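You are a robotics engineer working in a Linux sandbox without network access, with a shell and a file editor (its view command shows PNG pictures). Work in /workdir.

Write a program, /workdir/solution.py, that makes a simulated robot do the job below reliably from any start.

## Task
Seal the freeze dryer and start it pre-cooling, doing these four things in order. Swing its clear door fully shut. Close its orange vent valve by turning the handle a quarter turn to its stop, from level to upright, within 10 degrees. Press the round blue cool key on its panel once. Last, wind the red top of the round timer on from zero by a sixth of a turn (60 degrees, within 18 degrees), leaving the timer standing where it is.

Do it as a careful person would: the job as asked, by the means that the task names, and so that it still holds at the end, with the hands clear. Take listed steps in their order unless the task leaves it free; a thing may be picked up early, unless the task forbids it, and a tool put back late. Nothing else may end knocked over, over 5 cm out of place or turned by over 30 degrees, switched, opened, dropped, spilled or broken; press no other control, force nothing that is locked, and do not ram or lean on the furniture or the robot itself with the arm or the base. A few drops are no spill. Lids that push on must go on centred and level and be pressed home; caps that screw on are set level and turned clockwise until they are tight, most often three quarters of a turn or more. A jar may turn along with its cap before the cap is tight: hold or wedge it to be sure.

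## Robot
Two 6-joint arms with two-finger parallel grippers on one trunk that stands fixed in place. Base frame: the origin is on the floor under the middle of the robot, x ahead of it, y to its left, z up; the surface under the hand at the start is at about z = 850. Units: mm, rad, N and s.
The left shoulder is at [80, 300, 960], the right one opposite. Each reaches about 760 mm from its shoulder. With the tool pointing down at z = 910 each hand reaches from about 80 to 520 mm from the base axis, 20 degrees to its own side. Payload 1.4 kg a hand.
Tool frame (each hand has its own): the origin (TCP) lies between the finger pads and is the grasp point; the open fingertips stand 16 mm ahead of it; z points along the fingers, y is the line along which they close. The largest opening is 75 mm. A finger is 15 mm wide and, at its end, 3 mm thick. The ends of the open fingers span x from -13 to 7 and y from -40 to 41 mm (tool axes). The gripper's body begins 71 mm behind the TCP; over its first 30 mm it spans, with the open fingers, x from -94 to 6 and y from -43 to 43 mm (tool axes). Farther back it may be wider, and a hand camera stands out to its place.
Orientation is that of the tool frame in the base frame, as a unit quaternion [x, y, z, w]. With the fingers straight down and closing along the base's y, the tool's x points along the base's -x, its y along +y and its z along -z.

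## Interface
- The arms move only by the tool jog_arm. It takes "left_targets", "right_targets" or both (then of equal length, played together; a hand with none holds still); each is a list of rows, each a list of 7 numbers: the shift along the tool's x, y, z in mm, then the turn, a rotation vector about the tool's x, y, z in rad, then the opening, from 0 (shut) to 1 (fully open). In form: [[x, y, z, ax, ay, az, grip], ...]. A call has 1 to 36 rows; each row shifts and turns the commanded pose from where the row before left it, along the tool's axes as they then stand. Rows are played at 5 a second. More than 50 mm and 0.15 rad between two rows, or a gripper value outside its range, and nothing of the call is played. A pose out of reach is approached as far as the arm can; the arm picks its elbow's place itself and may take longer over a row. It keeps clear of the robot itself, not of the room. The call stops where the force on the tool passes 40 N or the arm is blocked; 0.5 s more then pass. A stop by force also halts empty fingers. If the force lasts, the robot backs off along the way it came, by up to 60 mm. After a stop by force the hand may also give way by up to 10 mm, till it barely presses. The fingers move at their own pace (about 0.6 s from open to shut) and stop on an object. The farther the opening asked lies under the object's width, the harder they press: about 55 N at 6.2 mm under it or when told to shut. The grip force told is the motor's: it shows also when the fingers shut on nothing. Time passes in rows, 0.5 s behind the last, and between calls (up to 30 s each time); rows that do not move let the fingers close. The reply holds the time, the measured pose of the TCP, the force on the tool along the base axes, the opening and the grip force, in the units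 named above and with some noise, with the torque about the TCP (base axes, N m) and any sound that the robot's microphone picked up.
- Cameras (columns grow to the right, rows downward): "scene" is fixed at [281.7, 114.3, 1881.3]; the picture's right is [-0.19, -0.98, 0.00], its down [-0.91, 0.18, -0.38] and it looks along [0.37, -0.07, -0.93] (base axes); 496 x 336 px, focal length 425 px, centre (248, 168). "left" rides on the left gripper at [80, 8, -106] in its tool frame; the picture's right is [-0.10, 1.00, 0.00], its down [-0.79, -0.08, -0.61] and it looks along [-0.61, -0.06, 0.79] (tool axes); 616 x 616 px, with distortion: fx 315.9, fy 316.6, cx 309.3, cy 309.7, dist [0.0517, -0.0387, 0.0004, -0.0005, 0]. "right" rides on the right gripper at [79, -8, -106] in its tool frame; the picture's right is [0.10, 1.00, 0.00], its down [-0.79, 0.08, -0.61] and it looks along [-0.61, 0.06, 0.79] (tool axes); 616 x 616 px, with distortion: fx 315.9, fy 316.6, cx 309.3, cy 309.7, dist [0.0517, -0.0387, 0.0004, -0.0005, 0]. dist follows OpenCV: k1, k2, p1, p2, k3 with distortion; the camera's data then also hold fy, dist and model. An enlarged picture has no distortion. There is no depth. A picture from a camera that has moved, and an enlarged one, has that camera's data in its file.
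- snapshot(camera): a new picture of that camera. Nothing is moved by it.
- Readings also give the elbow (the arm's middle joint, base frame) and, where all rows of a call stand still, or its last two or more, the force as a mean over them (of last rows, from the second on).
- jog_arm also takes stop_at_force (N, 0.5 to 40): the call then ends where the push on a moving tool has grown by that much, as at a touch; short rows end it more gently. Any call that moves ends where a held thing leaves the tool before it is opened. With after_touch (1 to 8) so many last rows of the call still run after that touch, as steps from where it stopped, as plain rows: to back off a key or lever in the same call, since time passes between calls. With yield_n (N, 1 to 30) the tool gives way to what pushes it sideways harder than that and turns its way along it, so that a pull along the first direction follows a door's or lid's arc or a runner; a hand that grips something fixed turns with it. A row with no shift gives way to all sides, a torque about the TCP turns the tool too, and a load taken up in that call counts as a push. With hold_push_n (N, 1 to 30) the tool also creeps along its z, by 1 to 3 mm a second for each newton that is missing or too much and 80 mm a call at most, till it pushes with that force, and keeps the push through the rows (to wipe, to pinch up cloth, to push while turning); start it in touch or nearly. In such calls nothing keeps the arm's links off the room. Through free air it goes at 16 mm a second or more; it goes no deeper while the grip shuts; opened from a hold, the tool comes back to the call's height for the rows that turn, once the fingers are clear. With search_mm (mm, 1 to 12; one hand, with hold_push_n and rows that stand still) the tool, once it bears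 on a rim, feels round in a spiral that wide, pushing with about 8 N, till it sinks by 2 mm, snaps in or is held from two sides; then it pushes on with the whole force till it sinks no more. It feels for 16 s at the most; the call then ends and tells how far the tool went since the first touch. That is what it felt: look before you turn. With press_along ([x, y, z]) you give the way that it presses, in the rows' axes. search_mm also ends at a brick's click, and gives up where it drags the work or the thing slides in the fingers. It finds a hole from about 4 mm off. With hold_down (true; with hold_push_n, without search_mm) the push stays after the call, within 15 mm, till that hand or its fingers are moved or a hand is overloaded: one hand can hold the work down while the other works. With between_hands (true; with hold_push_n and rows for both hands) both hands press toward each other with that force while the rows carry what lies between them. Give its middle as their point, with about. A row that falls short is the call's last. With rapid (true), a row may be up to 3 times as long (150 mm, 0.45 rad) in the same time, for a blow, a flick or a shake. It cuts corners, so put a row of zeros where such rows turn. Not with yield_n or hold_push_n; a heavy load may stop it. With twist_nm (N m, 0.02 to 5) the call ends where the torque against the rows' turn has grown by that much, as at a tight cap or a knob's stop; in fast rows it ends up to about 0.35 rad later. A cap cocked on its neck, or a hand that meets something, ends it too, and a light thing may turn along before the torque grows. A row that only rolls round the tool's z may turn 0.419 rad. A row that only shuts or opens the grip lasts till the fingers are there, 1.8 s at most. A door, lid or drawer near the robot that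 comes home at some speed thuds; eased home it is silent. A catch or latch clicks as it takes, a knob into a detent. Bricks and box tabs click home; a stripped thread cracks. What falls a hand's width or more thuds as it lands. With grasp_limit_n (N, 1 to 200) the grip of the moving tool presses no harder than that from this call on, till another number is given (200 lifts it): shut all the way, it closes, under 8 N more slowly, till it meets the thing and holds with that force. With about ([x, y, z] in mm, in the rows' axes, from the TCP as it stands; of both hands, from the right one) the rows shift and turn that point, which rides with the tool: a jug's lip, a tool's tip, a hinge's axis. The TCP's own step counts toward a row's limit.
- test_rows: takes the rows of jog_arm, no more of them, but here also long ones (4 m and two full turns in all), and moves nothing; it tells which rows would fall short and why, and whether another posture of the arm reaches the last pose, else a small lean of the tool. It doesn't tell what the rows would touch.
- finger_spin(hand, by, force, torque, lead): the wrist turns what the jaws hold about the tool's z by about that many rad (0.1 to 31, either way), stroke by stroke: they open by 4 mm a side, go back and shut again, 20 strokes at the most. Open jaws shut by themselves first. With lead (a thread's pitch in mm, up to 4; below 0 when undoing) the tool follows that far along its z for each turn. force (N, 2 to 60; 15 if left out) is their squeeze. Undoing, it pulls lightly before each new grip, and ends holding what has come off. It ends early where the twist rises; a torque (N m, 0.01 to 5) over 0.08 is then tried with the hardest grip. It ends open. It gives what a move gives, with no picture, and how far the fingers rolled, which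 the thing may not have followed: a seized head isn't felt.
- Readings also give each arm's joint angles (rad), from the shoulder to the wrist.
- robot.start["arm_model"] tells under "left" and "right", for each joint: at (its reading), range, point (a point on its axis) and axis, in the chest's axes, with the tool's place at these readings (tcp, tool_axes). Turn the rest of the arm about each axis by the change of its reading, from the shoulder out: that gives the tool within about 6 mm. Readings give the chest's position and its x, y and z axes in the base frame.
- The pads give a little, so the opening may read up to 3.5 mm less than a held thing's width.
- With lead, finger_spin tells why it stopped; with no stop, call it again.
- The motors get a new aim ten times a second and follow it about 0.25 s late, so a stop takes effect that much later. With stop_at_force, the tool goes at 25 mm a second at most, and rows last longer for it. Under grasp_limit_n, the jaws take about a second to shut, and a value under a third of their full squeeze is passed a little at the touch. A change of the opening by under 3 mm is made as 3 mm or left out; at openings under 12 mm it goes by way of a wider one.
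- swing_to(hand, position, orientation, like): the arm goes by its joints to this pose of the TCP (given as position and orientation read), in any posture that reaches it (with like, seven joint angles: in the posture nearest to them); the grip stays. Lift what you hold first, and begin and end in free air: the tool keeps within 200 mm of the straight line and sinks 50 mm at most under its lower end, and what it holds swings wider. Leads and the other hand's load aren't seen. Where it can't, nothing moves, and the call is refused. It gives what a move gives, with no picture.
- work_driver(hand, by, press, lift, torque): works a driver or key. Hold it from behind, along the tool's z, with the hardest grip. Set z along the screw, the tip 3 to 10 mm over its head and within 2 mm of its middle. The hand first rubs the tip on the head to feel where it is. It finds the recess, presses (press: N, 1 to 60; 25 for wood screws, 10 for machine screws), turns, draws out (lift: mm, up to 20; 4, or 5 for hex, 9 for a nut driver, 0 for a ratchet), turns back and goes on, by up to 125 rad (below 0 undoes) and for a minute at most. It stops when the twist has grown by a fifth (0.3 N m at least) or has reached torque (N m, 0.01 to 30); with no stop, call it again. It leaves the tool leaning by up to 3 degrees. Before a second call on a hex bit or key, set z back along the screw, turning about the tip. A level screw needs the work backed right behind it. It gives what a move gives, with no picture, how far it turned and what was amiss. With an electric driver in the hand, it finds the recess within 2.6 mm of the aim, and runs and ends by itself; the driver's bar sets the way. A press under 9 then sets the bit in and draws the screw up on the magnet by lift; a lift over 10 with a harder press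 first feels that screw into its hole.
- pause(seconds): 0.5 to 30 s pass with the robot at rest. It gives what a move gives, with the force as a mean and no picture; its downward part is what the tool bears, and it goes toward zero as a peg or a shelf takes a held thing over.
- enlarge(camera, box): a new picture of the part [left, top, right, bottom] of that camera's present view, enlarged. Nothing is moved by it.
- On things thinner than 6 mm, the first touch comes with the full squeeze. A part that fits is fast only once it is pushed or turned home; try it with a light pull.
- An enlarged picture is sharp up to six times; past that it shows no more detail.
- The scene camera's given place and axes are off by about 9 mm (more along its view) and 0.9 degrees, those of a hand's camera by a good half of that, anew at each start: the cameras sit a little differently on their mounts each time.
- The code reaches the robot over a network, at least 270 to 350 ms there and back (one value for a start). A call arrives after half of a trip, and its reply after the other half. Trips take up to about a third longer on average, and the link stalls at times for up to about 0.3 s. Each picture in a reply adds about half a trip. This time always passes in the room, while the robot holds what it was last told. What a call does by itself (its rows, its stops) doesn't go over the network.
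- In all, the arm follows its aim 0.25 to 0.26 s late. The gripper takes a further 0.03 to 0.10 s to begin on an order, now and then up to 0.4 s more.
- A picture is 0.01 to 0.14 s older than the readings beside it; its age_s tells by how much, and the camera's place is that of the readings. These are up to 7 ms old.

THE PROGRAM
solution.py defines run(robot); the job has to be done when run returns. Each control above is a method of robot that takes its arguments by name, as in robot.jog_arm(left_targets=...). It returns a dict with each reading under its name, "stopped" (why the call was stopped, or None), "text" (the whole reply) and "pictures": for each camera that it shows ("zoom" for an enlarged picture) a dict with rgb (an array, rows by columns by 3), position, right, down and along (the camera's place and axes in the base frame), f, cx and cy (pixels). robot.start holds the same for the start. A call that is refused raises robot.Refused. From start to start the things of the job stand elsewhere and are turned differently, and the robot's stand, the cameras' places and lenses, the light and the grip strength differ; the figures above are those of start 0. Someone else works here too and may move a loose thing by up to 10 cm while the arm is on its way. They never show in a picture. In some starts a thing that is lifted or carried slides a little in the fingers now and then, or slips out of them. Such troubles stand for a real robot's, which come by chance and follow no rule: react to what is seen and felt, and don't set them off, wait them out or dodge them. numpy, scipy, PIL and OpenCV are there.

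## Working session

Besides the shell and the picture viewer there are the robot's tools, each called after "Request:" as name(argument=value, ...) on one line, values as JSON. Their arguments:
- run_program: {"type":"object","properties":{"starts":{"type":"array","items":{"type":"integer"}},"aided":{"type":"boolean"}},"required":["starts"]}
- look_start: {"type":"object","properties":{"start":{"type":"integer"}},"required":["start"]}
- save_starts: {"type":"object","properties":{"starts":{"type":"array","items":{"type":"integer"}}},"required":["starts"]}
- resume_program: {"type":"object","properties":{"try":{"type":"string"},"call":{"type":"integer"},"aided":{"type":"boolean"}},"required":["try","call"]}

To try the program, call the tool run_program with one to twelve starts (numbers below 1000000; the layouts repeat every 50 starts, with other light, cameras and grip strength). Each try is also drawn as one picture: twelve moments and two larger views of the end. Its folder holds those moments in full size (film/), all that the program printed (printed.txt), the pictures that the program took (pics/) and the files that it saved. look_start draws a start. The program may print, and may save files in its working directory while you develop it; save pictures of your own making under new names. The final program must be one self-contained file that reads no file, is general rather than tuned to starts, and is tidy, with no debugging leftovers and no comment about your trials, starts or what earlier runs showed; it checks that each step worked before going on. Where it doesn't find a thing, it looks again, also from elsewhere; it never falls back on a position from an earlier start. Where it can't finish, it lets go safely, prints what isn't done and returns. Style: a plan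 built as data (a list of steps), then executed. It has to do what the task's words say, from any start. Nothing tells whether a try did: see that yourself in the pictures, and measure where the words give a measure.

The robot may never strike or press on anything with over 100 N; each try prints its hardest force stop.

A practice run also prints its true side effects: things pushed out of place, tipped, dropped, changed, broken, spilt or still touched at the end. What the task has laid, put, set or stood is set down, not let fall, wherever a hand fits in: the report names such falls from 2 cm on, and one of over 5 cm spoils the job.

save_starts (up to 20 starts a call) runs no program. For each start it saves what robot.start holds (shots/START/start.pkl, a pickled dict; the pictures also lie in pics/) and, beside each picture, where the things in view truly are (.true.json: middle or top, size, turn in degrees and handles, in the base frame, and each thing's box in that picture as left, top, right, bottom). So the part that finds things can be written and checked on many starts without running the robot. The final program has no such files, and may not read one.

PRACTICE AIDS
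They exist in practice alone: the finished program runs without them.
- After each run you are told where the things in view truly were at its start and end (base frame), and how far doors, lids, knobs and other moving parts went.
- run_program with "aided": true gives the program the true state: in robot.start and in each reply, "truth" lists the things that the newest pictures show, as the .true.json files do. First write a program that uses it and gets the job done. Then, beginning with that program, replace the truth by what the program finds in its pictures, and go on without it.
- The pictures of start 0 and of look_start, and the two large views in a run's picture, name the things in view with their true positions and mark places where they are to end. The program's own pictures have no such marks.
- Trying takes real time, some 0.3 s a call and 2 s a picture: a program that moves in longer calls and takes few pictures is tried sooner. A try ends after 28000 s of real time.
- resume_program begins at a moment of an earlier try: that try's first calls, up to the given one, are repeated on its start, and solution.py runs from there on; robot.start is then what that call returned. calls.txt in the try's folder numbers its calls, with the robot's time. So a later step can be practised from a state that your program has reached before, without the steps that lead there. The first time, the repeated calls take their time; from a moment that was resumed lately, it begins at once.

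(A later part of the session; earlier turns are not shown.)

```bash
cd /workdir && wc -l src/*.py && cat mk.sh trace.py keytest.py kt.py && cat src/a_geometry.py
```

```text
  184 src/a_geometry.py
   72 src/b_camera.py
   72 src/c_hand_shape.py
  181 src/d_dryer.py
   78 src/d_timer.py
   60 src/e_room.py
  303 src/f_arm.py
  131 src/g_planning.py
  319 src/h_job.py
 1400 total
#!/bin/bash
cd /workdir; if [ "$1" = final ]; then cat src/[a-y]_*.py > solution.py; else cat src/[a-y]_*.py trace.py > solution.py; fi


# ======== development tracing (not part of the final program)
import pickle, time as _time, functools, traceback
np.set_printoptions(precision=1, suppress=True, linewidth=200)
LOG=open('log.txt','w'); TR={'n':0,'T':{},'t':0}
def fmt(x):
    if isinstance(x,(float,np.floating)): return '%.1f'%x
    if isinstance(x,Arm): return x.side
    if isinstance(x,View): return 'view'
    if isinstance(x,np.ndarray): return str(x[:3,3]) if x.shape==(4,4) else str(x) if x.size<8 else 'arr'
    if isinstance(x,(tuple,list)): return '('+' '.join(map(fmt,x))+')'
    if isinstance(x,Job): return ''
    return str(x) if not callable(x) else x.__name__
def log(*a): LOG.write('%5.0f '%TR['t']+' '.join(map(fmt,a))+'\n'); LOG.flush()
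def truth():
    T=TR['T']
    return [T[k].get('now') for k in ('freeze dryer door','vent valve','cool key','dial') if k in T]+([T['kitchen timer']['centre'][:2],T['kitchen timer']['yaw']] if 'kitchen timer' in T else [])
def state(arm): 
    r=arm.reply; TR['t']=r['time']
    return arm.side[0],arm.pose[:3,3],'F',arm.force,'gap',arm.gap,'bend %.2f'%arm.joints[2],[l[:90] for l in r['text'].split('\n') if 'heard' in l or 'reach' in l or 'stopped' in l or 'touch' in l] or ''
def traced(owner,name,after):
    f=owner[name] if isinstance(owner,dict) else getattr(owner,name)
    @functools.wraps(f)
    def g(*a,**k):
        t0=_time.process_time()
        try: r=f(*a,**k)
        except Exception as e: log('!!',name,repr(e)); raise
        after(name,r,_time.process_time()-t0,*a); return r
    if isinstance(owner,dict): owner[name]=g
    else: setattr(owner,name,g)
def _snap(n,v,dt,arm):
    TR['n']+=1; TR['last']=v
    d=dict(v.picture.__dict__); d.pop('smooth'); d.pop('light')
    TR['rec']=[d,v.camera,v.hidden>0,False,dict(TR['T']),arm.side,arm.pose]; pickle.dump(TR['rec'],open('v%02d.pkl'%TR['n'],'wb'))
def _look(n,v,dt,arm):
    if v: TR['rec'][1]=v.camera; TR['rec'][3]=True; pickle.dump(TR['rec'],open('v%02d.pkl'%TR['n'],'wb'))
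    log('look v%02d'%TR['n'],arm.side[0],*((arm.sightings[-1][1].hits,'%.2f'%arm.sightings[-1][1].share,'moved',pose_gap(v.camera,TR['last'].camera),'D',arm.dryer[:3,3],np.degrees(arm.offsets)) if v else ('NONE',)))
traced(Arm,'snapshot',_snap); traced(Arm,'look',_look)
for n in ('travel','settle'): traced(Arm,n,lambda n,r,dt,arm,pose,*a: log(n,*state(arm),'err',pose_gap(arm.pose,pose)))
for n in ('bear','back_off'): traced(Arm,n,lambda n,r,dt,arm,*a: log(n,*state(arm)))
traced(Arm,'set_gap',lambda n,r,dt,arm,*a: len(a)>1 and log('grip',*state(arm)))
traced(Arm,'follow',lambda n,r,dt,arm,*a: len(a)>1 and (r or a[1]==0.5 and len(a[0])==12) and log('follow',*state(arm)))
traced(Arm,'poke',lambda n,r,dt,arm,p,*a: log('poke',*state(arm),p))
for n in ('door_angle','valve_angle','display_width','top_turn','index_mark','valve_stroke','timer_nudge','key_touch','winding_stroke','spot_timer'):
    traced(globals(),n,lambda n,r,dt,*a: log(n,r if n!='display_width' or r is None else '%.2f'%r,'%.1fs'%dt if dt>0.5 else ''))
def _step(n,r,dt,job,step): log('==',step.name,r,truth())
traced(globals(),'carry_out',_step)
CALLS=[]
def _play(n,r,dt,arm,poses):
    CALLS.append(dict(side=arm.side,t=arm.reply['time'],aims=arm.kinematics.solve(np.array(poses)),aim=arm.aim,q=arm.joints,read=arm.read_pose(),lags=arm.lags.copy(),F=arm.force,gap=arm.gap,kind='play',text=arm.reply['text'][:0]+'|'.join(l for l in arm.reply['text'].split('\n') if not l.startswith(('left','right','chest','time')))))
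def _follow(n,r,dt,arm,path,*a): CALLS[-1].update(kind='follow',goal=np.array(path)[-1],args=a); pickle.dump(CALLS,open('calls.pkl','wb'))
traced(Arm,'play',_play); traced(Arm,'follow',_follow)
class Spy:
    def __init__(s,r): s.r=r; s.note(r.start)
    def note(s,x):
        for t in x.get('truth') or []: TR['T'][t['name']]=t
        return x
    def __getattr__(s,k): return getattr(s.r,k)
    def snapshot(s,**k): return s.note(s.r.snapshot(**k))
_run=run
def run(robot): _run(Spy(robot))

def lit(view):
    across, up = np.meshgrid(np.linspace(-91, 23, 115), np.linspace(59, 73, 15))
    pixels = view.picture.project(np.stack([np.full_like(up, -4.3), across, up], -1), view.camera)
    glow = sample(view.picture.smooth[..., 0] - view.picture.smooth[..., 2], pixels)
    ok = (sample(view.hidden, pixels) == 0).all(0)
    on = (glow > 60).sum(0) >= 2
    edge = np.r_[0:22, 95:115]
    return bool((on & ok)[edge].sum() > 3) if ok[edge].sum()>10 else None
def kof(arm):
    L=arm.kinematics.levers(arm.joints, place(arm.dryer, KEY)); return np.linalg.inv(L.T / STIFFNESS @ L)[0, 0] / 1000
def run(robot):
    robot=Spy(robot); job=Job(robot); rng=np.random.default_rng(1)
    carry_out(job,PLAN[0]); carry_out(job,PLAN[1]); state_=False; res=[]
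    job.read_panel(valve_angle)
    arm,gap,pose=key_touch(job.arms); job.use(arm); arm.set_gap(0); sg=1 if arm.side=='right' else -1
    for yaw,pitch in ((0,-3),(10,-9),(20,-15),(0,-3),(10,-9),(20,-15)):
        R=attitude(sg*yaw,pitch); c=np.vstack(finger_section(TIP_AHEAD,0))@R.T; pose=frame(R,KEY-sg*3*Y-c[np.argmax(c[:,0])])
        for distance, move in ((STANDOFF, arm.travel), (35, arm.glide)):
            move(shifted(pose, -distance * X)); arm.look()
        for vin,vout,led in product((0.8,2,4.5),(0.03,0.07,0.14),(1,0)):
            off=rng.uniform(-1,1,3)*(0.5,1.5,1.5); p=shifted(pose,off); r=dict(yaw=yaw,vin=vin,vout=vout,led=led,stop=False)
            arm.settle(shifted(p,-12*X),2.5); k=kof(arm); d=3+12/k; p0=arm.pose[:3,3]-p[:3,3]
            xs=np.r_[-11,-9.5,np.arange(d,-8,-vin)[::-1],d]
            try: arm.play(arm.kinematics.forward(arm.lead(arm.joints_for(shifted(p,np.outer(xs,X)),0.3))))
            except Unfinished as e: r['stop']=True
            r.update(k=k,b=arm.joints[2],F=arm.force,p0=p0,p1=arm.pose[:3,3]-p[:3,3],click=arm.heard_click); mid=lit(arm.snapshot()); r['key']=TR['T']['cool key']['now']
            line = arm.joints_for(shifted(arm.pose, np.outer(np.arange(0, 90, 0.1), -X)), 0); q0=line[0]
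            back=line[np.searchsorted(line[:, 2], q0[2] + np.r_[np.arange(vout,0.3,vout),0.32]).clip(0, len(line) - 1)]
            try: arm.play(arm.kinematics.forward(arm.lead(back) if led else back))
            except Unfinished as e: r['stop2']=True
            r.update(click2=arm.heard_click,p2=arm.pose[:3,3]-p[:3,3])
            arm.glide(shifted(pose,-45*X),0.7); arm.anchor()
            now=lit(arm.snapshot()); TR['n']=min(TR['n'],12)
            r.update(inok=mid!=state_,outok=now==mid); res.append(r); state_=now; pickle.dump(res,open('res.pkl','wb'))
import sys,glob,collections
for f in sorted(glob.glob(f'runs/{sys.argv[1]}_*/res.txt')):
    T=collections.OrderedDict()
    for l in open(f):
        w=l.split(); c='.' if w[6]=='ok' else 'X'
        if 'STOP' in l: c='s' if c=='.' else 'S'
        elif 'heard' not in l and 'click True' not in l: c='n' if c=='X' else '?'
        T.setdefault((w[0],w[1]),collections.OrderedDict()).setdefault(w[2],[]).append(c)
    for k,v in T.items(): print(f[9:-8].ljust(9),*k,*[n+' '+''.join(c) for n,c in v.items()],sep='  ')
"""Seal the freeze dryer, start it pre-cooling and wind the timer.

Each arm is first calibrated against the dryer's panel with its own camera. All
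planning is then done in true places, and turned into motor poses at the end.
Lengths are in mm; angles are in degrees unless a name says otherwise.
"""
from collections import namedtuple
from itertools import product

import cv2
import numpy as np
from scipy.ndimage import map_coordinates
from scipy.optimize import least_squares
from scipy.spatial.transform import Rotation

X, Y, Z = np.eye(3)

STANDOFF = 75.0         # from where a hand closes in on a thing
VALVE_STANDOFF = 45.0
TIGHT = 3.0             # less clearance than this means a touch
VALVE_SQUEEZE = 14      # N
VALVE_OVERTURN = 6      # how far the hand turns on past upright, to take up the play
VALVE_TOLERANCE = 5
TIMER_SQUEEZE = 28      # N
WIND_PRESS = 10.0       # N downward, which keeps the timer's foot from turning along
WIND_AIM = 62.0         # a sixth of a turn, and a little for what runs down meanwhile
WIND_TOLERANCE = 7
FOOT_SLIP = 3.0         # by how much the timer's foot turns along in a stroke, where that cannot be seen
RUN_DOWN = 0.1          # degrees a second: the timer makes one turn an hour


class Unfinished(Exception):
    """A step cannot be carried out."""


# ---------------------------------------------------------------- geometry

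def unit(v):
    return v / np.linalg.norm(v, axis=-1, keepdims=True)


def spin(axis, rad):
    """Rotation matrix about a unit axis, or a stack of them for an array of angles."""
    k = np.array([[0, -axis[2], axis[1]], [axis[2], 0, -axis[0]], [-axis[1], axis[0], 0]])
    rad = np.asarray(rad, float)[..., None, None]
    return np.eye(3) + np.sin(rad) * k + (1 - np.cos(rad)) * (k @ k)


def turn(axis, degrees):
    return spin(axis, np.radians(degrees))


def exp_rot(vector):
    return Rotation.from_rotvec(vector).as_matrix()


def log_rot(matrix):
    return Rotation.from_matrix(matrix).as_rotvec()


def frame(rotation=np.eye(3), position=(0, 0, 0)):
    """Homogeneous pose, or a stack of them."""
    shape = np.broadcast_shapes(np.shape(rotation)[:-2], np.shape(position)[:-1])
    pose = np.zeros(shape + (4, 4))
    pose[..., :3, :3], pose[..., :3, 3], pose[..., 3, 3] = rotation, position, 1
    return pose


def inverse(pose):
    return np.linalg.inv(pose)


def place(pose, points):
    """Points of a frame, in the frame that the pose is given in."""
    return np.asarray(points, float) @ pose[:3, :3].T + pose[:3, 3]


def shifted(pose, offset):
    return frame(position=offset) @ pose


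def backed(pose, distance):
    """The pose drawn back along its own z."""
    return pose @ frame(position=-np.asarray(distance, float)[..., None] * Z)


def attitude(yaw, pitch, roll=0):
    """Tool axes: heading to the left, dip under level, and roll from camera-below."""
    return turn(Z, yaw) @ turn(Y, np.add(pitch, 90)) @ turn(Z, roll)


def angle_about(axis, a, b):
    """Angle in rad about an axis that takes direction a to direction b."""
    return np.arctan2(np.cross(a, b) @ axis, (a * b).sum(-1) - (a @ axis) * (b @ axis))


def wrapped(degrees, period=360):
    return (degrees + period / 2) % period - period / 2


def ring(radius, height, angles=range(0, 360, 5)):
    """Points on a level circle about the z axis."""
    return turn(Z, angles) @ (radius, 0, height)


def box_corners(low, high):
    return np.array(list(product(*zip(low, high))), float)


def between(a, b, step_mm, step_rad):
    """Poses along the straight way from a to b, without a."""
    shift, rotation = b[:3, 3] - a[:3, 3], log_rot(a[:3, :3].T @ b[:3, :3])
    count = int(max(1, np.ceil(np.linalg.norm(shift) / step_mm), np.ceil(np.linalg.norm(rotation) / step_rad)))
    share = np.arange(1, count + 1)[:, None] / count
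    return frame(a[:3, :3] @ exp_rot(share * rotation), a[:3, 3] + share * shift)


def eased(rows):
    """Shares of a way after each row, for a way of so many rows at full speed that starts and ends softly."""
    ramp = int(np.clip(2 + rows / 2, 2, 8))
    ticks = np.arange(int(np.ceil(rows)) + ramp) + 0.5
    speed = np.sin(np.pi / 2 * np.minimum(np.minimum(ticks, ticks[::-1]) / ramp, 1)) ** 2
    return np.cumsum(speed) / speed.sum()


class Kinematics:
    """One arm: a swivel, three parallel pitch joints, a wrist yaw and a roll."""

    JOINTS = [0, 1, 3, 4, 5, 6]

    def __init__(self, start, side):
        model = start["arm_model"][side]
        chest = frame(np.transpose(start["chest axes"]), start["chest position"])
        self.at = np.array(model["at"])[self.JOINTS]
        self.low, self.high = np.array(model["range"])[self.JOINTS].T
        self.points = place(chest, model["point"])[self.JOINTS]
        self.axes = unit(np.array(model["axis"])[self.JOINTS]) @ chest[:3, :3].T
        self.tool = chest @ frame(exp_rot(log_rot(np.transpose(model["tool_axes"]))), model["tcp"])
        along = (self.points[4] - self.points[5]) @ self.axes[5]
        self.wrist = self.points[5] + along * self.axes[5]

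    def links(self, q):
        """The motion of each link from the model's own posture."""
        motion, links = np.eye(4), []
        for j, (point, axis) in enumerate(zip(self.points, self.axes)):
            rotation = spin(axis, q[..., j] - self.at[j])
            motion = motion @ frame(rotation, point - rotation @ point)
            links.append(motion)
        return links

    def forward(self, q):
        return self.links(q)[-1] @ self.tool

    def levers(self, q, point):
        """How a point that rides with the tool moves as each joint turns, in m / rad: a column for each joint."""
        return np.stack([np.cross(link[..., :3, :3] @ axis, point - link[..., :3, :3] @ pivot - link[..., :3, 3])
                         for link, pivot, axis in zip(self.links(q), self.points, self.axes)], -1) / 1000

    def solve(self, pose):
        """Joint angles, elbow up, for a pose or a stack of poses; NaN out of reach."""
        base, shoulder, elbow, pitch = self.points[:4]
        up, normal, _, _, yaw_axis, roll_axis = self.axes
        motion = pose @ inverse(self.tool)
        wrist = motion[..., :3, :3] @ self.wrist + motion[..., :3, 3]
        swivel = angle_about(up, self.wrist - base, wrist - base)
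        undo = spin(up, -swivel)
        rest = undo @ motion[..., :3, :3]
        wrist = base + np.einsum("...ij,...j->...i", undo, wrist - base)
        pointing = rest @ roll_axis
        sense = np.sign(normal @ np.cross(yaw_axis, roll_axis))
        yaw = sense * (np.arcsin(np.clip(pointing @ normal, -1, 1)) - np.arcsin(roll_axis @ normal))
        dip = angle_about(normal, spin(yaw_axis, yaw) @ roll_axis, pointing)
        unrolled = spin(normal, dip) @ spin(yaw_axis, yaw)
        roll = angle_about(roll_axis, yaw_axis, np.swapaxes(unrolled, -1, -2) @ rest @ yaw_axis)
        span = wrist - spin(normal, dip) @ (self.wrist - pitch) - shoulder
        upper, fore = elbow - shoulder, pitch - elbow
        with np.errstate(invalid="ignore"):
            bend = np.arccos(((span ** 2).sum(-1) - upper @ upper - fore @ fore)
                             / (2 * np.linalg.norm(upper) * np.linalg.norm(fore)))
        bend = bend - angle_about(normal, upper, fore)
        lift = angle_about(normal, upper + spin(normal, bend) @ fore, span)
        q = self.at + np.stack([swivel, lift, bend, dip - lift - bend, yaw, roll], -1)
        middle = (self.low + self.high) / 2
        return middle + wrapped(q - middle, 2 * np.pi)
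```

```bash
cd /workdir && cat src/f_arm.py src/e_room.py
```

```text
# ---------------------------------------------------------------- an arm

LAGS = np.array([[4, 17, 6.5, 9, 6, 6.5],                       # rad by which friction holds a joint off its aim
                 [-4, -11, -7, -6.5, -5, -6]]) / 1000           # when it moves backward, and forward
LAG_TRAVEL = np.array([12, 3, 6, 12, 12, 15]) / 1000            # rad of travel over which that lag builds up
STIFFNESS = np.array([80, 80, 80, 20, 10, 10.0])                # N m / rad
ROW_RAD = np.array([0.05, 0.045, 0.06, 0.08, 0.08, 0.11])       # a joint's greatest step in a row
ROW_MM = 26.0
MOST_ROWS = 36
LEAST_BEND = 0.42       # rad: a straighter elbow swings and sticks
FULL_STRETCH = 0.33     # rad: the straightest elbow that the arm allows
RECOIL = np.array([0.09, 0.2, 0.28, 0.32])                      # rad by which the elbow bends back, row by row
OFFSET_SPREAD = np.array([0.6, 0.8, 1.0, 4, 2.5, 3])            # how far a joint may be off its reading


class Arm:
    """One arm, moved by true poses of its tool in the dryer's frame."""

    def __init__(self, robot, side, room):
        self.robot, self.side, self.room = robot, side, room
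        self.kinematics = Kinematics(robot.start, side)
        self.reply = robot.start
        self.aim = self.read_pose()
        self.adrift = False         # whether a stop has left the commanded pose unsure
        self.grip = min(1.0, self.gap / FULL_GAP)
        self.lags = LAGS.copy()
        picture = Picture(robot.start["pictures"][side])
        self.read_mount = inverse(self.kinematics.tool) @ picture.read
        self.found_mount = true_mount(picture, self.read_mount)
        self.offsets = np.zeros(6)
        self.dryer = frame(position=(TABLE_HEIGHT - TABLE) * Z)     # as the joints reach it; over the base until seen
        self.sightings = []

    # readings

    @property
    def gap(self):
        return self.reply[self.side + "_finger_gap"]

    @property
    def force(self):
        """The force on the tool, along the dryer's axes."""
        return np.array(self.reply[self.side + "_ft_force"]) @ self.dryer[:3, :3]

    @property
    def heard_click(self):
        return any("heard" in line and "click" in line for line in self.reply["text"].splitlines())

    def read_pose(self):
        rotation = Rotation.from_quat(self.reply[self.side + "_orientation"]).as_matrix()
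        return frame(rotation, self.reply[self.side + "_position"])

    def motor_joints(self, read_pose):
        q = self.kinematics.solve(read_pose)
        return q if np.isfinite(q).all() else np.array(self.reply[self.side + "_joint angles"])[Kinematics.JOINTS]

    @property
    def joints(self):
        return self.motor_joints(self.read_pose())

    @property
    def pose(self):
        return self.pose_at(self.joints)

    def miss(self, pose):
        return np.linalg.norm(self.pose[:3, 3] - pose[:3, 3])

    # calibration

    @property
    def mount(self):
        return self.read_mount if self.found_mount is None else self.found_mount

    @property
    def shoulder(self):
        return place(inverse(self.dryer), self.kinematics.points[0])

    def base_shift(self, offsets):
        """How far the model with these offsets is out at the starting posture, where the readings are true."""
        return (self.kinematics.forward(self.kinematics.at + offsets) - self.kinematics.tool)[:3, 3]

    @property
    def true_dryer(self):
        return shifted(self.dryer, -self.base_shift(self.offsets))

    def heading(self, point):
        """The direction from the shoulder to a point."""
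        return np.degrees(angle_about(Z, X, point - self.shoulder))

    def pose_at(self, q):
        return inverse(self.dryer) @ self.kinematics.forward(q + self.offsets)

    def joints_for(self, pose, least_bend=LEAST_BEND):
        """Motor angles for a true pose or a stack of them; NaN where the arm cannot stand well."""
        q = self.kinematics.solve(self.dryer @ pose) - self.offsets
        low, high = self.kinematics.low + 0.04, self.kinematics.high - 0.04
        usable = ((q > low) & (q < high)).all(-1) & (q[..., 2] > least_bend)
        return np.where(usable[..., None], q, np.nan)

    def checked(self, q):
        if not np.isfinite(q).all():
            raise Unfinished(f"a pose is out of the {self.side} arm's reach")
        return np.array(q)

    def snapshot(self):
        """A view taken at rest, placed by the calibration as it stands."""
        self.reply = self.robot.pause(seconds=1.0)
        picture = Picture(self.robot.snapshot(camera=self.side)["pictures"][self.side])
        if self.found_mount is None and self.gap > FULL_GAP - 1:
            self.found_mount = true_mount(picture, self.read_mount)
        camera = self.pose_at(self.motor_joints(picture.read @ inverse(self.read_mount))) @ self.mount
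        return View(picture, camera, hand_mask(picture, self.mount, self.gap))

    def look(self):
        """A view placed by the dryer's face, on which the arm is calibrated too; None if the face does not show."""
        picture, camera, hidden = self.snapshot()
        face = face_outline(door_open=min(self.room.door_angles, default=90) > 20)
        sighting = sight_dryer(picture, hidden, face, camera, bool(self.sightings))
        if sighting is None:
            return None
        self.sightings.append((self.motor_joints(picture.read @ inverse(self.read_mount)), sighting))
        self.calibrate()
        return View(picture, sighting.camera, hidden)

    def calibrate(self):
        """Fit the joints' offsets and the dryer's place to all sightings, trusting the newest most."""
        joints = np.array([q for q, _ in self.sightings])
        cameras = np.array([sighting.camera for _, sighting in self.sightings])
        weights = np.array([sighting.weight for _, sighting in self.sightings])
        weights[:-1] *= 0.6

        def dryer(x):
            return frame(turn(Z, x[9]), x[6:9])

        def misfit(x):
            expected = inverse(dryer(x)) @ self.kinematics.forward(joints + np.radians(x[:6])) @ self.mount
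            table = x[8] + TABLE - self.base_shift(np.radians(x[:6]))[2]
            return np.r_[np.einsum("nij,nj->ni", weights, pose_gap(expected, cameras)).ravel(),
                         x[:6] / OFFSET_SPREAD, (table - TABLE_HEIGHT) / 3]

        seen = self.kinematics.forward(joints[-1] + self.offsets) @ self.mount @ inverse(cameras[-1])
        begin = np.r_[np.degrees(self.offsets), seen[:3, 3], np.degrees(np.arctan2(seen[1, 0], seen[0, 0]))]
        x = least_squares(misfit, least_squares(misfit, begin).x, loss="soft_l1", f_scale=2).x
        self.offsets, self.dryer = np.radians(x[:6]), dryer(x)

    # clearance

    def clearance(self, q, gap, ignore=()):
        """Least distance from hand and forearm to the room, for each set of motor angles; -inf for NaN."""
        usable = np.isfinite(q).all(-1)
        result = np.full(usable.shape, -np.inf)
        links = [inverse(self.dryer) @ link for link in self.kinematics.links(q[usable] + self.offsets)]
        elbow, pitch, yaw = self.kinematics.points[2:5]
        parts = [(links[5] @ self.kinematics.tool, hand_balls(gap)),
                 (links[3], np.array([[*(yaw + 20 * unit(yaw - self.kinematics.wrist)), 44], [*pitch, 40]])),
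                 (links[2], np.c_[np.linspace(elbow, pitch, 6), np.full(6, 50)])]
        least = [(self.room.distance(np.einsum("nij,kj->nki", pose[:, :3, :3], balls[:, :3]) + pose[:, None, :3, 3],
                                     ignore) - balls[:, 3]).min(-1) for pose, balls in parts]
        result[usable] = np.min(least, 0)
        return result

    # motion

    def play(self, poses, **options):
        """Send motor poses as the rows of one call."""
        poses = np.concatenate([[self.aim], poses])
        rows = [[*map(float, step[:3, 3]), *map(float, log_rot(step[:3, :3])), float(self.grip)]
                for step in inverse(poses[:-1]) @ poses[1:]]
        self.reply = self.robot.jog_arm(**{self.side + "_targets": rows}, **options)
        self.aim = poses[-1]
        if self.reply["stopped"] or any(words in self.reply["text"] for words in ("out of reach", "a touch")):
            self.aim, self.adrift = self.read_pose(), True
        if self.reply["stopped"]:
            raise Unfinished(f"the {self.side} arm was stopped: {self.reply['stopped']}")

    def anchor(self):
        """In free air: command the arm to where it stands, if its commanded pose is unsure."""
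        if self.adrift:
            pose = self.read_pose()
            self.reply = self.robot.swing_to(hand=self.side, position=pose[:3, 3].tolist(),
                                             orientation=Rotation.from_matrix(pose[:3, :3]).as_quat().tolist(),
                                             like=list(self.reply[self.side + "_joint angles"]))
            self.aim, self.adrift = pose, False

    def lead(self, path):
        """For motor angles to be passed one after the other, aims that keep ahead of the joints' friction."""
        here, aims = self.joints, []
        lag = np.clip(here - self.motor_joints(self.aim), -0.04, 0.04)
        for q in path:
            full = self.lags[(q > here).astype(int), np.arange(6)]
            lag = full + (lag - full) * np.exp(-np.abs(q - here) / LAG_TRAVEL)
            aims.append(q - lag)
            here = q
        return np.array(aims)

    def follow(self, path, pace=1.0, touching=False):
        """Go through motor angles with soft starts and ends; True if a click was heard."""
        path = np.vstack([self.joints, self.checked(path)])
        places = self.kinematics.forward(path)[:, :3, 3]
        rows = np.maximum((np.abs(np.diff(path, axis=0)) / ROW_RAD).max(1),
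                          np.linalg.norm(np.diff(places, axis=0), axis=1) / ROW_MM) / pace
        clock = np.r_[0, np.cumsum(rows + 1e-6)]
        cuts = np.linspace(0, clock[-1], int(np.ceil(clock[-1] / (MOST_ROWS - 9))) + 1)
        clicked = False
        for begin, end in zip(cuts, cuts[1:]):
            times = begin + (end - begin) * eased(end - begin)
            q = np.transpose([np.interp(times, clock, column) for column in path.T])
            aims = self.lead(q)
            self.play(self.kinematics.forward(aims))
            clicked |= self.heard_click
        if not touching and not self.adrift:
            way = (path[-1] > path[-2]).astype(int), np.arange(6)
            built_up = np.abs(q[-1] - aims[-1] - self.lags[way]) < 0.001
            self.lags[way] += 0.5 * built_up * np.clip(self.joints - q[-1], -0.006, 0.006)
        return clicked

    def glide(self, pose, pace=1.0, touching=False):
        """Go straight to a pose."""
        way = self.joints_for(between(self.pose, pose, 8, 0.06))
        return self.follow(np.vstack([way[:-1][np.isfinite(way[:-1]).all(1)], way[-1]]), pace, touching)

    def settle(self, pose, tolerance):
        """Go slowly to a nearby pose and creep on until within the tolerance; returns the distance left."""
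        self.glide(pose, 0.4)
        for _ in range(4):
            if not tolerance < self.miss(pose) < 12:
                break
            self.glide(pose, 0.4, touching=True)
        return self.miss(pose)

    def bear(self, q, forces):
        """Go through motor angles, one set a row, while the soft joints press on what is held with these forces."""
        q = self.checked(q)
        levers = self.kinematics.levers(q, self.kinematics.forward(q)[:, :3, 3])
        self.play(self.kinematics.forward(q + np.einsum("nij,ni->nj", levers, forces @ self.dryer[:3, :3].T) / STIFFNESS))

    def stiffness(self, q, point):
        """By how many N / mm the tool's push along x grows on a point that holds it fast."""
        levers = self.kinematics.levers(q, place(self.dryer, point))
        return np.linalg.inv(levers / STIFFNESS @ np.swapaxes(levers, -1, -2))[..., 0, 0] / 1000

    def poke(self, pose, point):
        """Press a key that the tool touches in this pose: briskly in, as far as to its click, and briskly out again."""
        firm = 1.7 + 16 / self.stiffness(self.checked(self.joints_for(pose, 0)), point)
        depths = np.arange(-12, 20, 0.1)
        line = self.joints_for(shifted(pose, np.outer(depths, X)), FULL_STRETCH)
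        line = self.checked(line[:max(1, np.isfinite(line).all(1).sum())])
        strokes = [[-11, -9.5, *np.arange(firm, -8, -4.5)[::-1], firm], *[[firm + more] * 2 for more in (2.3, 4.6)]]
        self.k=16/(firm-1.7); self.nn=0
        try:
            for stroke in strokes:
                self.nn+=1
                self.play(self.kinematics.forward(self.lead(line[np.searchsorted(depths, stroke).clip(0, len(line) - 1)])))
                if self.heard_click:
                    self.nn+=10
                    break
        finally:
            self.note=f'n{self.nn} F{self.force[0]:.0f} x{self.pose[0,3]-pose[0,3]:.1f}'
            line = self.joints_for(shifted(self.pose, np.outer(np.arange(2, 80, 0.1), -X)), 0)
            self.play(self.kinematics.forward(self.lead(line[np.searchsorted(line[:, 2], line[0, 2] + RECOIL).clip(0, len(line) - 1)])))

    def set_gap(self, gap, squeeze=200):
        self.grip = float(np.clip(gap / FULL_GAP, 0, 1))
        if abs(gap - self.gap) > 1:
            self.play([self.aim], grasp_limit_n=squeeze)

    def back_off(self, distance):
        """Draw the tool back along its axis, or as nearly so as the arm reaches."""
        for drift in (0, 0.3, 0.6, 1):
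            goal = shifted(backed(self.pose, distance), drift * distance * ring(-1, 0, self.heading(self.pose[:3, 3])))
            if np.isfinite(self.joints_for(goal)).all():
                break
        self.glide(goal, 0.5)
        self.anchor()

    def travel(self, pose, margin=20.0):
        """Go to a pose through free air, by a higher way if the direct one passes too near something."""
        self.anchor()
        start, goal = self.joints, self.checked(self.joints_for(pose))

        def detours(q):
            poses = [shifted(self.pose_at(q), (-back, 0, up))
                     for back, up in ((20, 50), (70, 30), (0, 100), (70, 100), (150, 80), (60, 170))]
            return [[]] + [[via] for via in self.joints_for(np.array(poses)) if np.isfinite(via).all()]

        ends = self.clearance(np.array([start, goal]), self.gap)
        best = None
        for first, last in sorted(product(detours(start), detours(goal)), key=lambda pair: sum(map(len, pair))):
            stops = [start, *first, *last, goal]
            way = np.vstack([np.linspace(a, b, int(np.abs(b - a).max() / 0.03) + 2) for a, b in zip(stops, stops[1:])])
            places = self.pose_at(way)[:, :3, 3]
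            wanted = np.minimum(margin, np.min([end + 0.2 * np.linalg.norm(places - at, axis=1) - 2
                                                for end, at in zip(ends, places[[0, -1]])], 0))
            spare = (self.clearance(way, self.gap) - wanted).min()
            if best is None or spare > best[0]:
                best = spare, way
            if spare >= 0:
                break
        if best[0] < -margin / 2:
            raise Unfinished(f"there is no free way for the {self.side} arm")
        self.follow(best[1][1:])


# ---------------------------------------------------------------- what the arms must keep clear of


def hand_balls(gap):
    """Centres and radii of balls that outline the hand."""
    balls = []
    for z in (16, 8, 0, -10, -21, -32, -48, -64):
        for corners in finger_section(z, gap):
            balls += [[*point, 0] for point in np.linspace(corners[:2], corners[2:], 4).reshape(-1, 3)]
    balls += [[x, y, -80, 10] for x in np.linspace(-85, -3, 4) for y in np.linspace(-38, 38, 4)]
    balls += [[-42, 0, z, 31] for z in (-110, -135, -160, -185)]
    balls += [[x, 0, -114, 10] for x in (0, 17, 34, 51, 68)]
    balls += [[85, y, -114, 16] for y in (-8, 8)]
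    return np.array(balls, float)


def box_distance(points, low, high):
    excess = np.maximum(np.subtract(low, points), np.subtract(points, high))
    return np.linalg.norm(np.maximum(excess, 0), axis=-1) + np.minimum(excess.max(-1), 0)


def rod_distance(across, along, radius, low, high):
    """Distance to a cylinder, from the offsets across its axis and the place along it."""
    return box_distance(np.stack([np.linalg.norm(across, axis=-1), along], -1), (-radius, low), (radius, high))


def timer_distance(points, timer):
    """Distance to the timer: a cylinder with its upper edge bevelled."""
    across, height = np.linalg.norm(points[..., :2] - timer[:2], axis=-1), points[..., 2] - TABLE
    bevel = 0.5 * (across - CAP_PROFILE[-1][0]) + 0.87 * (height - TIMER_HEIGHT)
    return np.maximum(box_distance(np.stack([across, height], -1), (-TIMER_RADIUS, 0), (TIMER_RADIUS, TIMER_HEIGHT)), bevel)


class Room:
    """The things around the arms, in the dryer's frame."""

    def __init__(self):
        self.door_angles = []       # where the door may be
        self.timer = None           # its place, once seen

    def distance(self, points, ignore=()):
        """Distance from each point to the nearest thing that is not ignored."""
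        gaps = [points[..., 2] - TABLE,
                box_distance(points, (-16, -3, -166), (0, 28, -119)),           # power switch
                box_distance(points, (-8, -73, -11), (0, -51, 11)),             # vacuum key
                box_distance(points, (60, -600, TABLE), (500, -118, 60))]       # things beside the cabinet
        if "cabinet" not in ignore:
            gaps.append(box_distance(points, (-2, -118, TABLE), (500, 335, 128)))
        if "valve" not in ignore:
            gaps.append(rod_distance(points[..., 1:] - VALVE[1:], points[..., 0], 23, VALVE[0] - BAR_HALF[0], 0))
        for angle in self.door_angles:
            local = place(inverse(door_frame(angle)), points)
            gaps.append(box_distance(local, HANDLE - (8, 8, 62), HANDLE + (42, 8, 62)))
            if "door" not in ignore:
                gaps.append(box_distance(local, (-8, -DOOR_WIDTH - 2, -122), (8, 8, 122)))
        if self.timer is not None and "timer" not in ignore:
            gaps.append(timer_distance(points, self.timer))
        return np.min(gaps, 0)
```

```bash
cd /workdir && cat src/g_planning.py
```

```text
# ---------------------------------------------------------------- choosing how to do each step

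def door_touch(angle):
    """The pose in which the shut fingertips touch the outside of the door."""
    return door_frame(angle) @ backed(frame(attitude(np.divide(angle, 2), 5), (-DOOR_HALF[0], -165, 20)), TIP_AHEAD)


class ValveHold(namedtuple("ValveHold", "yaw pitch roll along")):
    """A hold on the valve's bar, in its middle or some way along its rising half.

    The roll on the level bar is 0 or -180 for a hold on its ends, and 90 or -90 for one on its faces.
    """

    @property
    def width(self):
        return 2 * BAR_HALF[1 if self.roll % 180 == 0 else 2]

    @property
    def gap(self):
        return self.width + 17

    def pose(self, angle):
        """The tool's pose with the bar at an angle: the fingers square to it, both tips well over its front edge."""
        upright = attitude(self.yaw, self.pitch)
        sideways = turn(X, self.roll + np.asarray(angle)) @ Z @ upright
        roll = np.degrees(np.arctan2(sideways[..., 1], sideways[..., 0]))
        rotation = upright @ turn(Z, wrapped(roll - self.roll - angle, 180) + self.roll + angle)
        past_axis = (4 + self.width / 2 * np.abs(rotation[..., 0, 1])) / upright[0, 2]
        point = VALVE + turn(X, angle) @ (-6, self.along, 0)
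        return backed(frame(rotation, point), TIP_AHEAD - past_axis) @ frame(position=2 * X)


Stroke = namedtuple("Stroke", "clearance hold end")


def valve_stroke(arm, angle):
    """The first of the strokes that bring the bar upright at the least risk; None if the valve is out of reach."""
    marks = np.linspace(angle, 90 + VALVE_OVERTURN, max(2, round((90 - angle) / 15) + 1))
    grips = (-180, 0), (-90, 0), (-90, 13), (0, 0), (90, 0)
    holds = [ValveHold(yaw, pitch, *grip) for yaw, pitch, grip in product(range(-20, 47, 6), range(4, 33, 2), grips)]
    rooms, risks = [], []
    for hold in holds:
        q = arm.joints_for(backed(hold.pose(marks), np.array([[0], [20], [VALVE_STANDOFF]])))
        rooms.append(arm.clearance(q, hold.gap, ("valve", "cabinet")).min(0))
        off_cabinet, slack = arm.clearance(q[0], hold.gap, ("valve", "timer")), np.nan_to_num(q[0, :, 2] - LEAST_BEND)
        risks.append(1 + 30 * np.exp(-rooms[-1] / 4.5) + 5 * np.exp(-off_cabinet / 3) + 3 * np.exp(-slack / 0.12)
                     + (np.hypot(hold.yaw, hold.pitch) / 40) ** 2 + hold.along / 20)
    rooms, risks = np.array(rooms), np.array(risks)
    if arm.room.timer is not None:
        rooms = np.minimum(rooms, timer_distance(bar_corners(marks), arm.room.timer).min(1) + TIGHT)
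    plans = {len(marks) - 1: (0, Stroke(np.inf, None, None))}       # the risk and the best way on from each mark
    for first in reversed(range(len(marks) - 1)):
        options = []
        for last in range(first + 1, len(marks)):
            best = np.argmin(risks[:, first:last + 1].max(1))
            clearance = min(rooms[best, first:last + 1].min(), plans[last][1].clearance)
            options.append((risks[best, first:last + 1].max() + plans[last][0], Stroke(clearance, holds[best], marks[last])))
        plans[first] = min(options, key=lambda option: option[0])
    risk, stroke = plans[0]
    return stroke if np.isfinite(risk) else None


def timer_nudge(arm, angle):
    """The least shift of the timer that leaves room to turn the valve."""
    timer, options = arm.room.timer, []
    for offset in np.vstack([ring(distance, 0, (90, 180, 270)) for distance in (18, 30)]):
        arm.room.timer = timer + offset
        options.append((min(valve_stroke(arm, angle).clearance, 12) - np.linalg.norm(offset) / 5, tuple(offset)))
    arm.room.timer = timer
    return np.array(max(options)[1])


KeyTouch = namedtuple("KeyTouch", "arm gap pose")


def key_touch(arms):
    """The squarest way to touch the cool key with reach to spare: by the shut tips or, for more reach, by one open tip."""
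    yaw, pitch, roll, aside = np.array(list(product(range(-45, 46, 3), range(-27, 0, 3), (0, -90, 90), (4, 8)))).T
    rotations, depths, options = attitude(yaw, pitch, roll), np.r_[-4:9:0.5, 9:20:2], []
    for arm, gap in product(arms, (0, FULL_GAP)):
        corners = np.vstack(finger_section(TIP_AHEAD, gap)) @ np.swapaxes(rotations, 1, 2)
        foremost = corners[np.arange(len(corners)), np.argmax(corners[..., 0], 1)]
        poses = frame(rotations, KEY + np.outer(aside, unit(arm.shoulder * (0, 1, 1))) - foremost)
        q = arm.joints_for(shifted(poses, depths[:, None, None] * X), FULL_STRETCH)
        reach = np.where(np.isfinite(q).all(-1), depths[:, None], -np.inf).max(0)
        q = arm.joints_for(poses, 0)
        stiffness = arm.stiffness(np.where(np.isfinite(q), q, np.nan_to_num(arm.joints)), KEY)
        merits = (4 * np.minimum(reach, 9) + reach / 2 - 8 * np.abs(np.log(stiffness / 3.5)) - np.hypot(yaw, pitch + 9) / 5
                  - aside - 4 * (gap > 0) - 2 * (roll != 0) + 3 * (arm.side == "right"))
        options += [(merit, KeyTouch(arm, gap, pose)) for merit, pose in zip(merits, poses) if np.isfinite(merit)]
    for _, touch in sorted(options, key=lambda option: -option[0]):
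        q = touch.arm.joints_for(shifted(touch.pose, np.outer((4, 20, 40, STANDOFF), -X)), FULL_STRETCH)
        if touch.arm.clearance(q, touch.gap, ("cabinet",)).min() > 15:
            return touch
    raise Unfinished("the cool key is out of reach")


def timer_hold(timer, heading, pitch):
    """The pose in which the fingers hold the timer's top by its widest part, well above the foot."""
    corner = timer + ring(9 - pitch / 6, TIMER_SEAM + 6.5, heading)
    return frame(attitude(heading, pitch), corner) @ frame(position=(-FINGER_EDGE, 0, -TIP_AHEAD))


Winding = namedtuple("Winding", "clearance arm pitch heading sweep")


def winding_stroke(arms, timer, angle):
    """The best first stroke for turning the timer's top clockwise by an angle; None if it is out of reach."""
    options = []
    pitches, counts = (80, 70, 60, 52, 45, 39, 34, 30, 27, 24), range(1, max(2, 1 + int(abs(angle) / 20)))
    for arm, pitch, aside, strokes in product(arms, pitches, range(-30, 31, 10), counts):
        headings = arm.heading(timer) + aside + np.linspace(0.5, -0.5, 3) * angle / strokes
        q = arm.joints_for(backed(timer_hold(timer, headings, pitch), np.array([[0], [30], [STANDOFF]])))
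        if np.isfinite(q).all():
            clearance = arm.clearance(q, FULL_GAP, ("timer",)).min()
            merit = (min(clearance, 15) + min(clearance, 40) / 3 + 30 * min(q[..., 2].min(), 0.8) + pitch / 10
                     - abs(aside) / 10 - 4 * strokes)
            options.append((merit, len(options), Winding(clearance, arm, pitch, headings[0], angle / strokes)))
    return max(options)[2] if options else None


def timer_lookout(arm, timer):
    """A pose well above the timer from which the hand's camera sees it, or None."""
    for back, pitch in product((130, 190), (60, 50, 40, 30)):
        pose = backed(frame(attitude(arm.heading(timer), pitch), timer + (TIMER_HEIGHT + 20) * Z), back)
        q = arm.joints_for(pose[None])
        if arm.clearance(q, FULL_GAP)[0] > 30 and q[0, 2] > LEAST_BEND + 0.2:
            return pose
    return None
```

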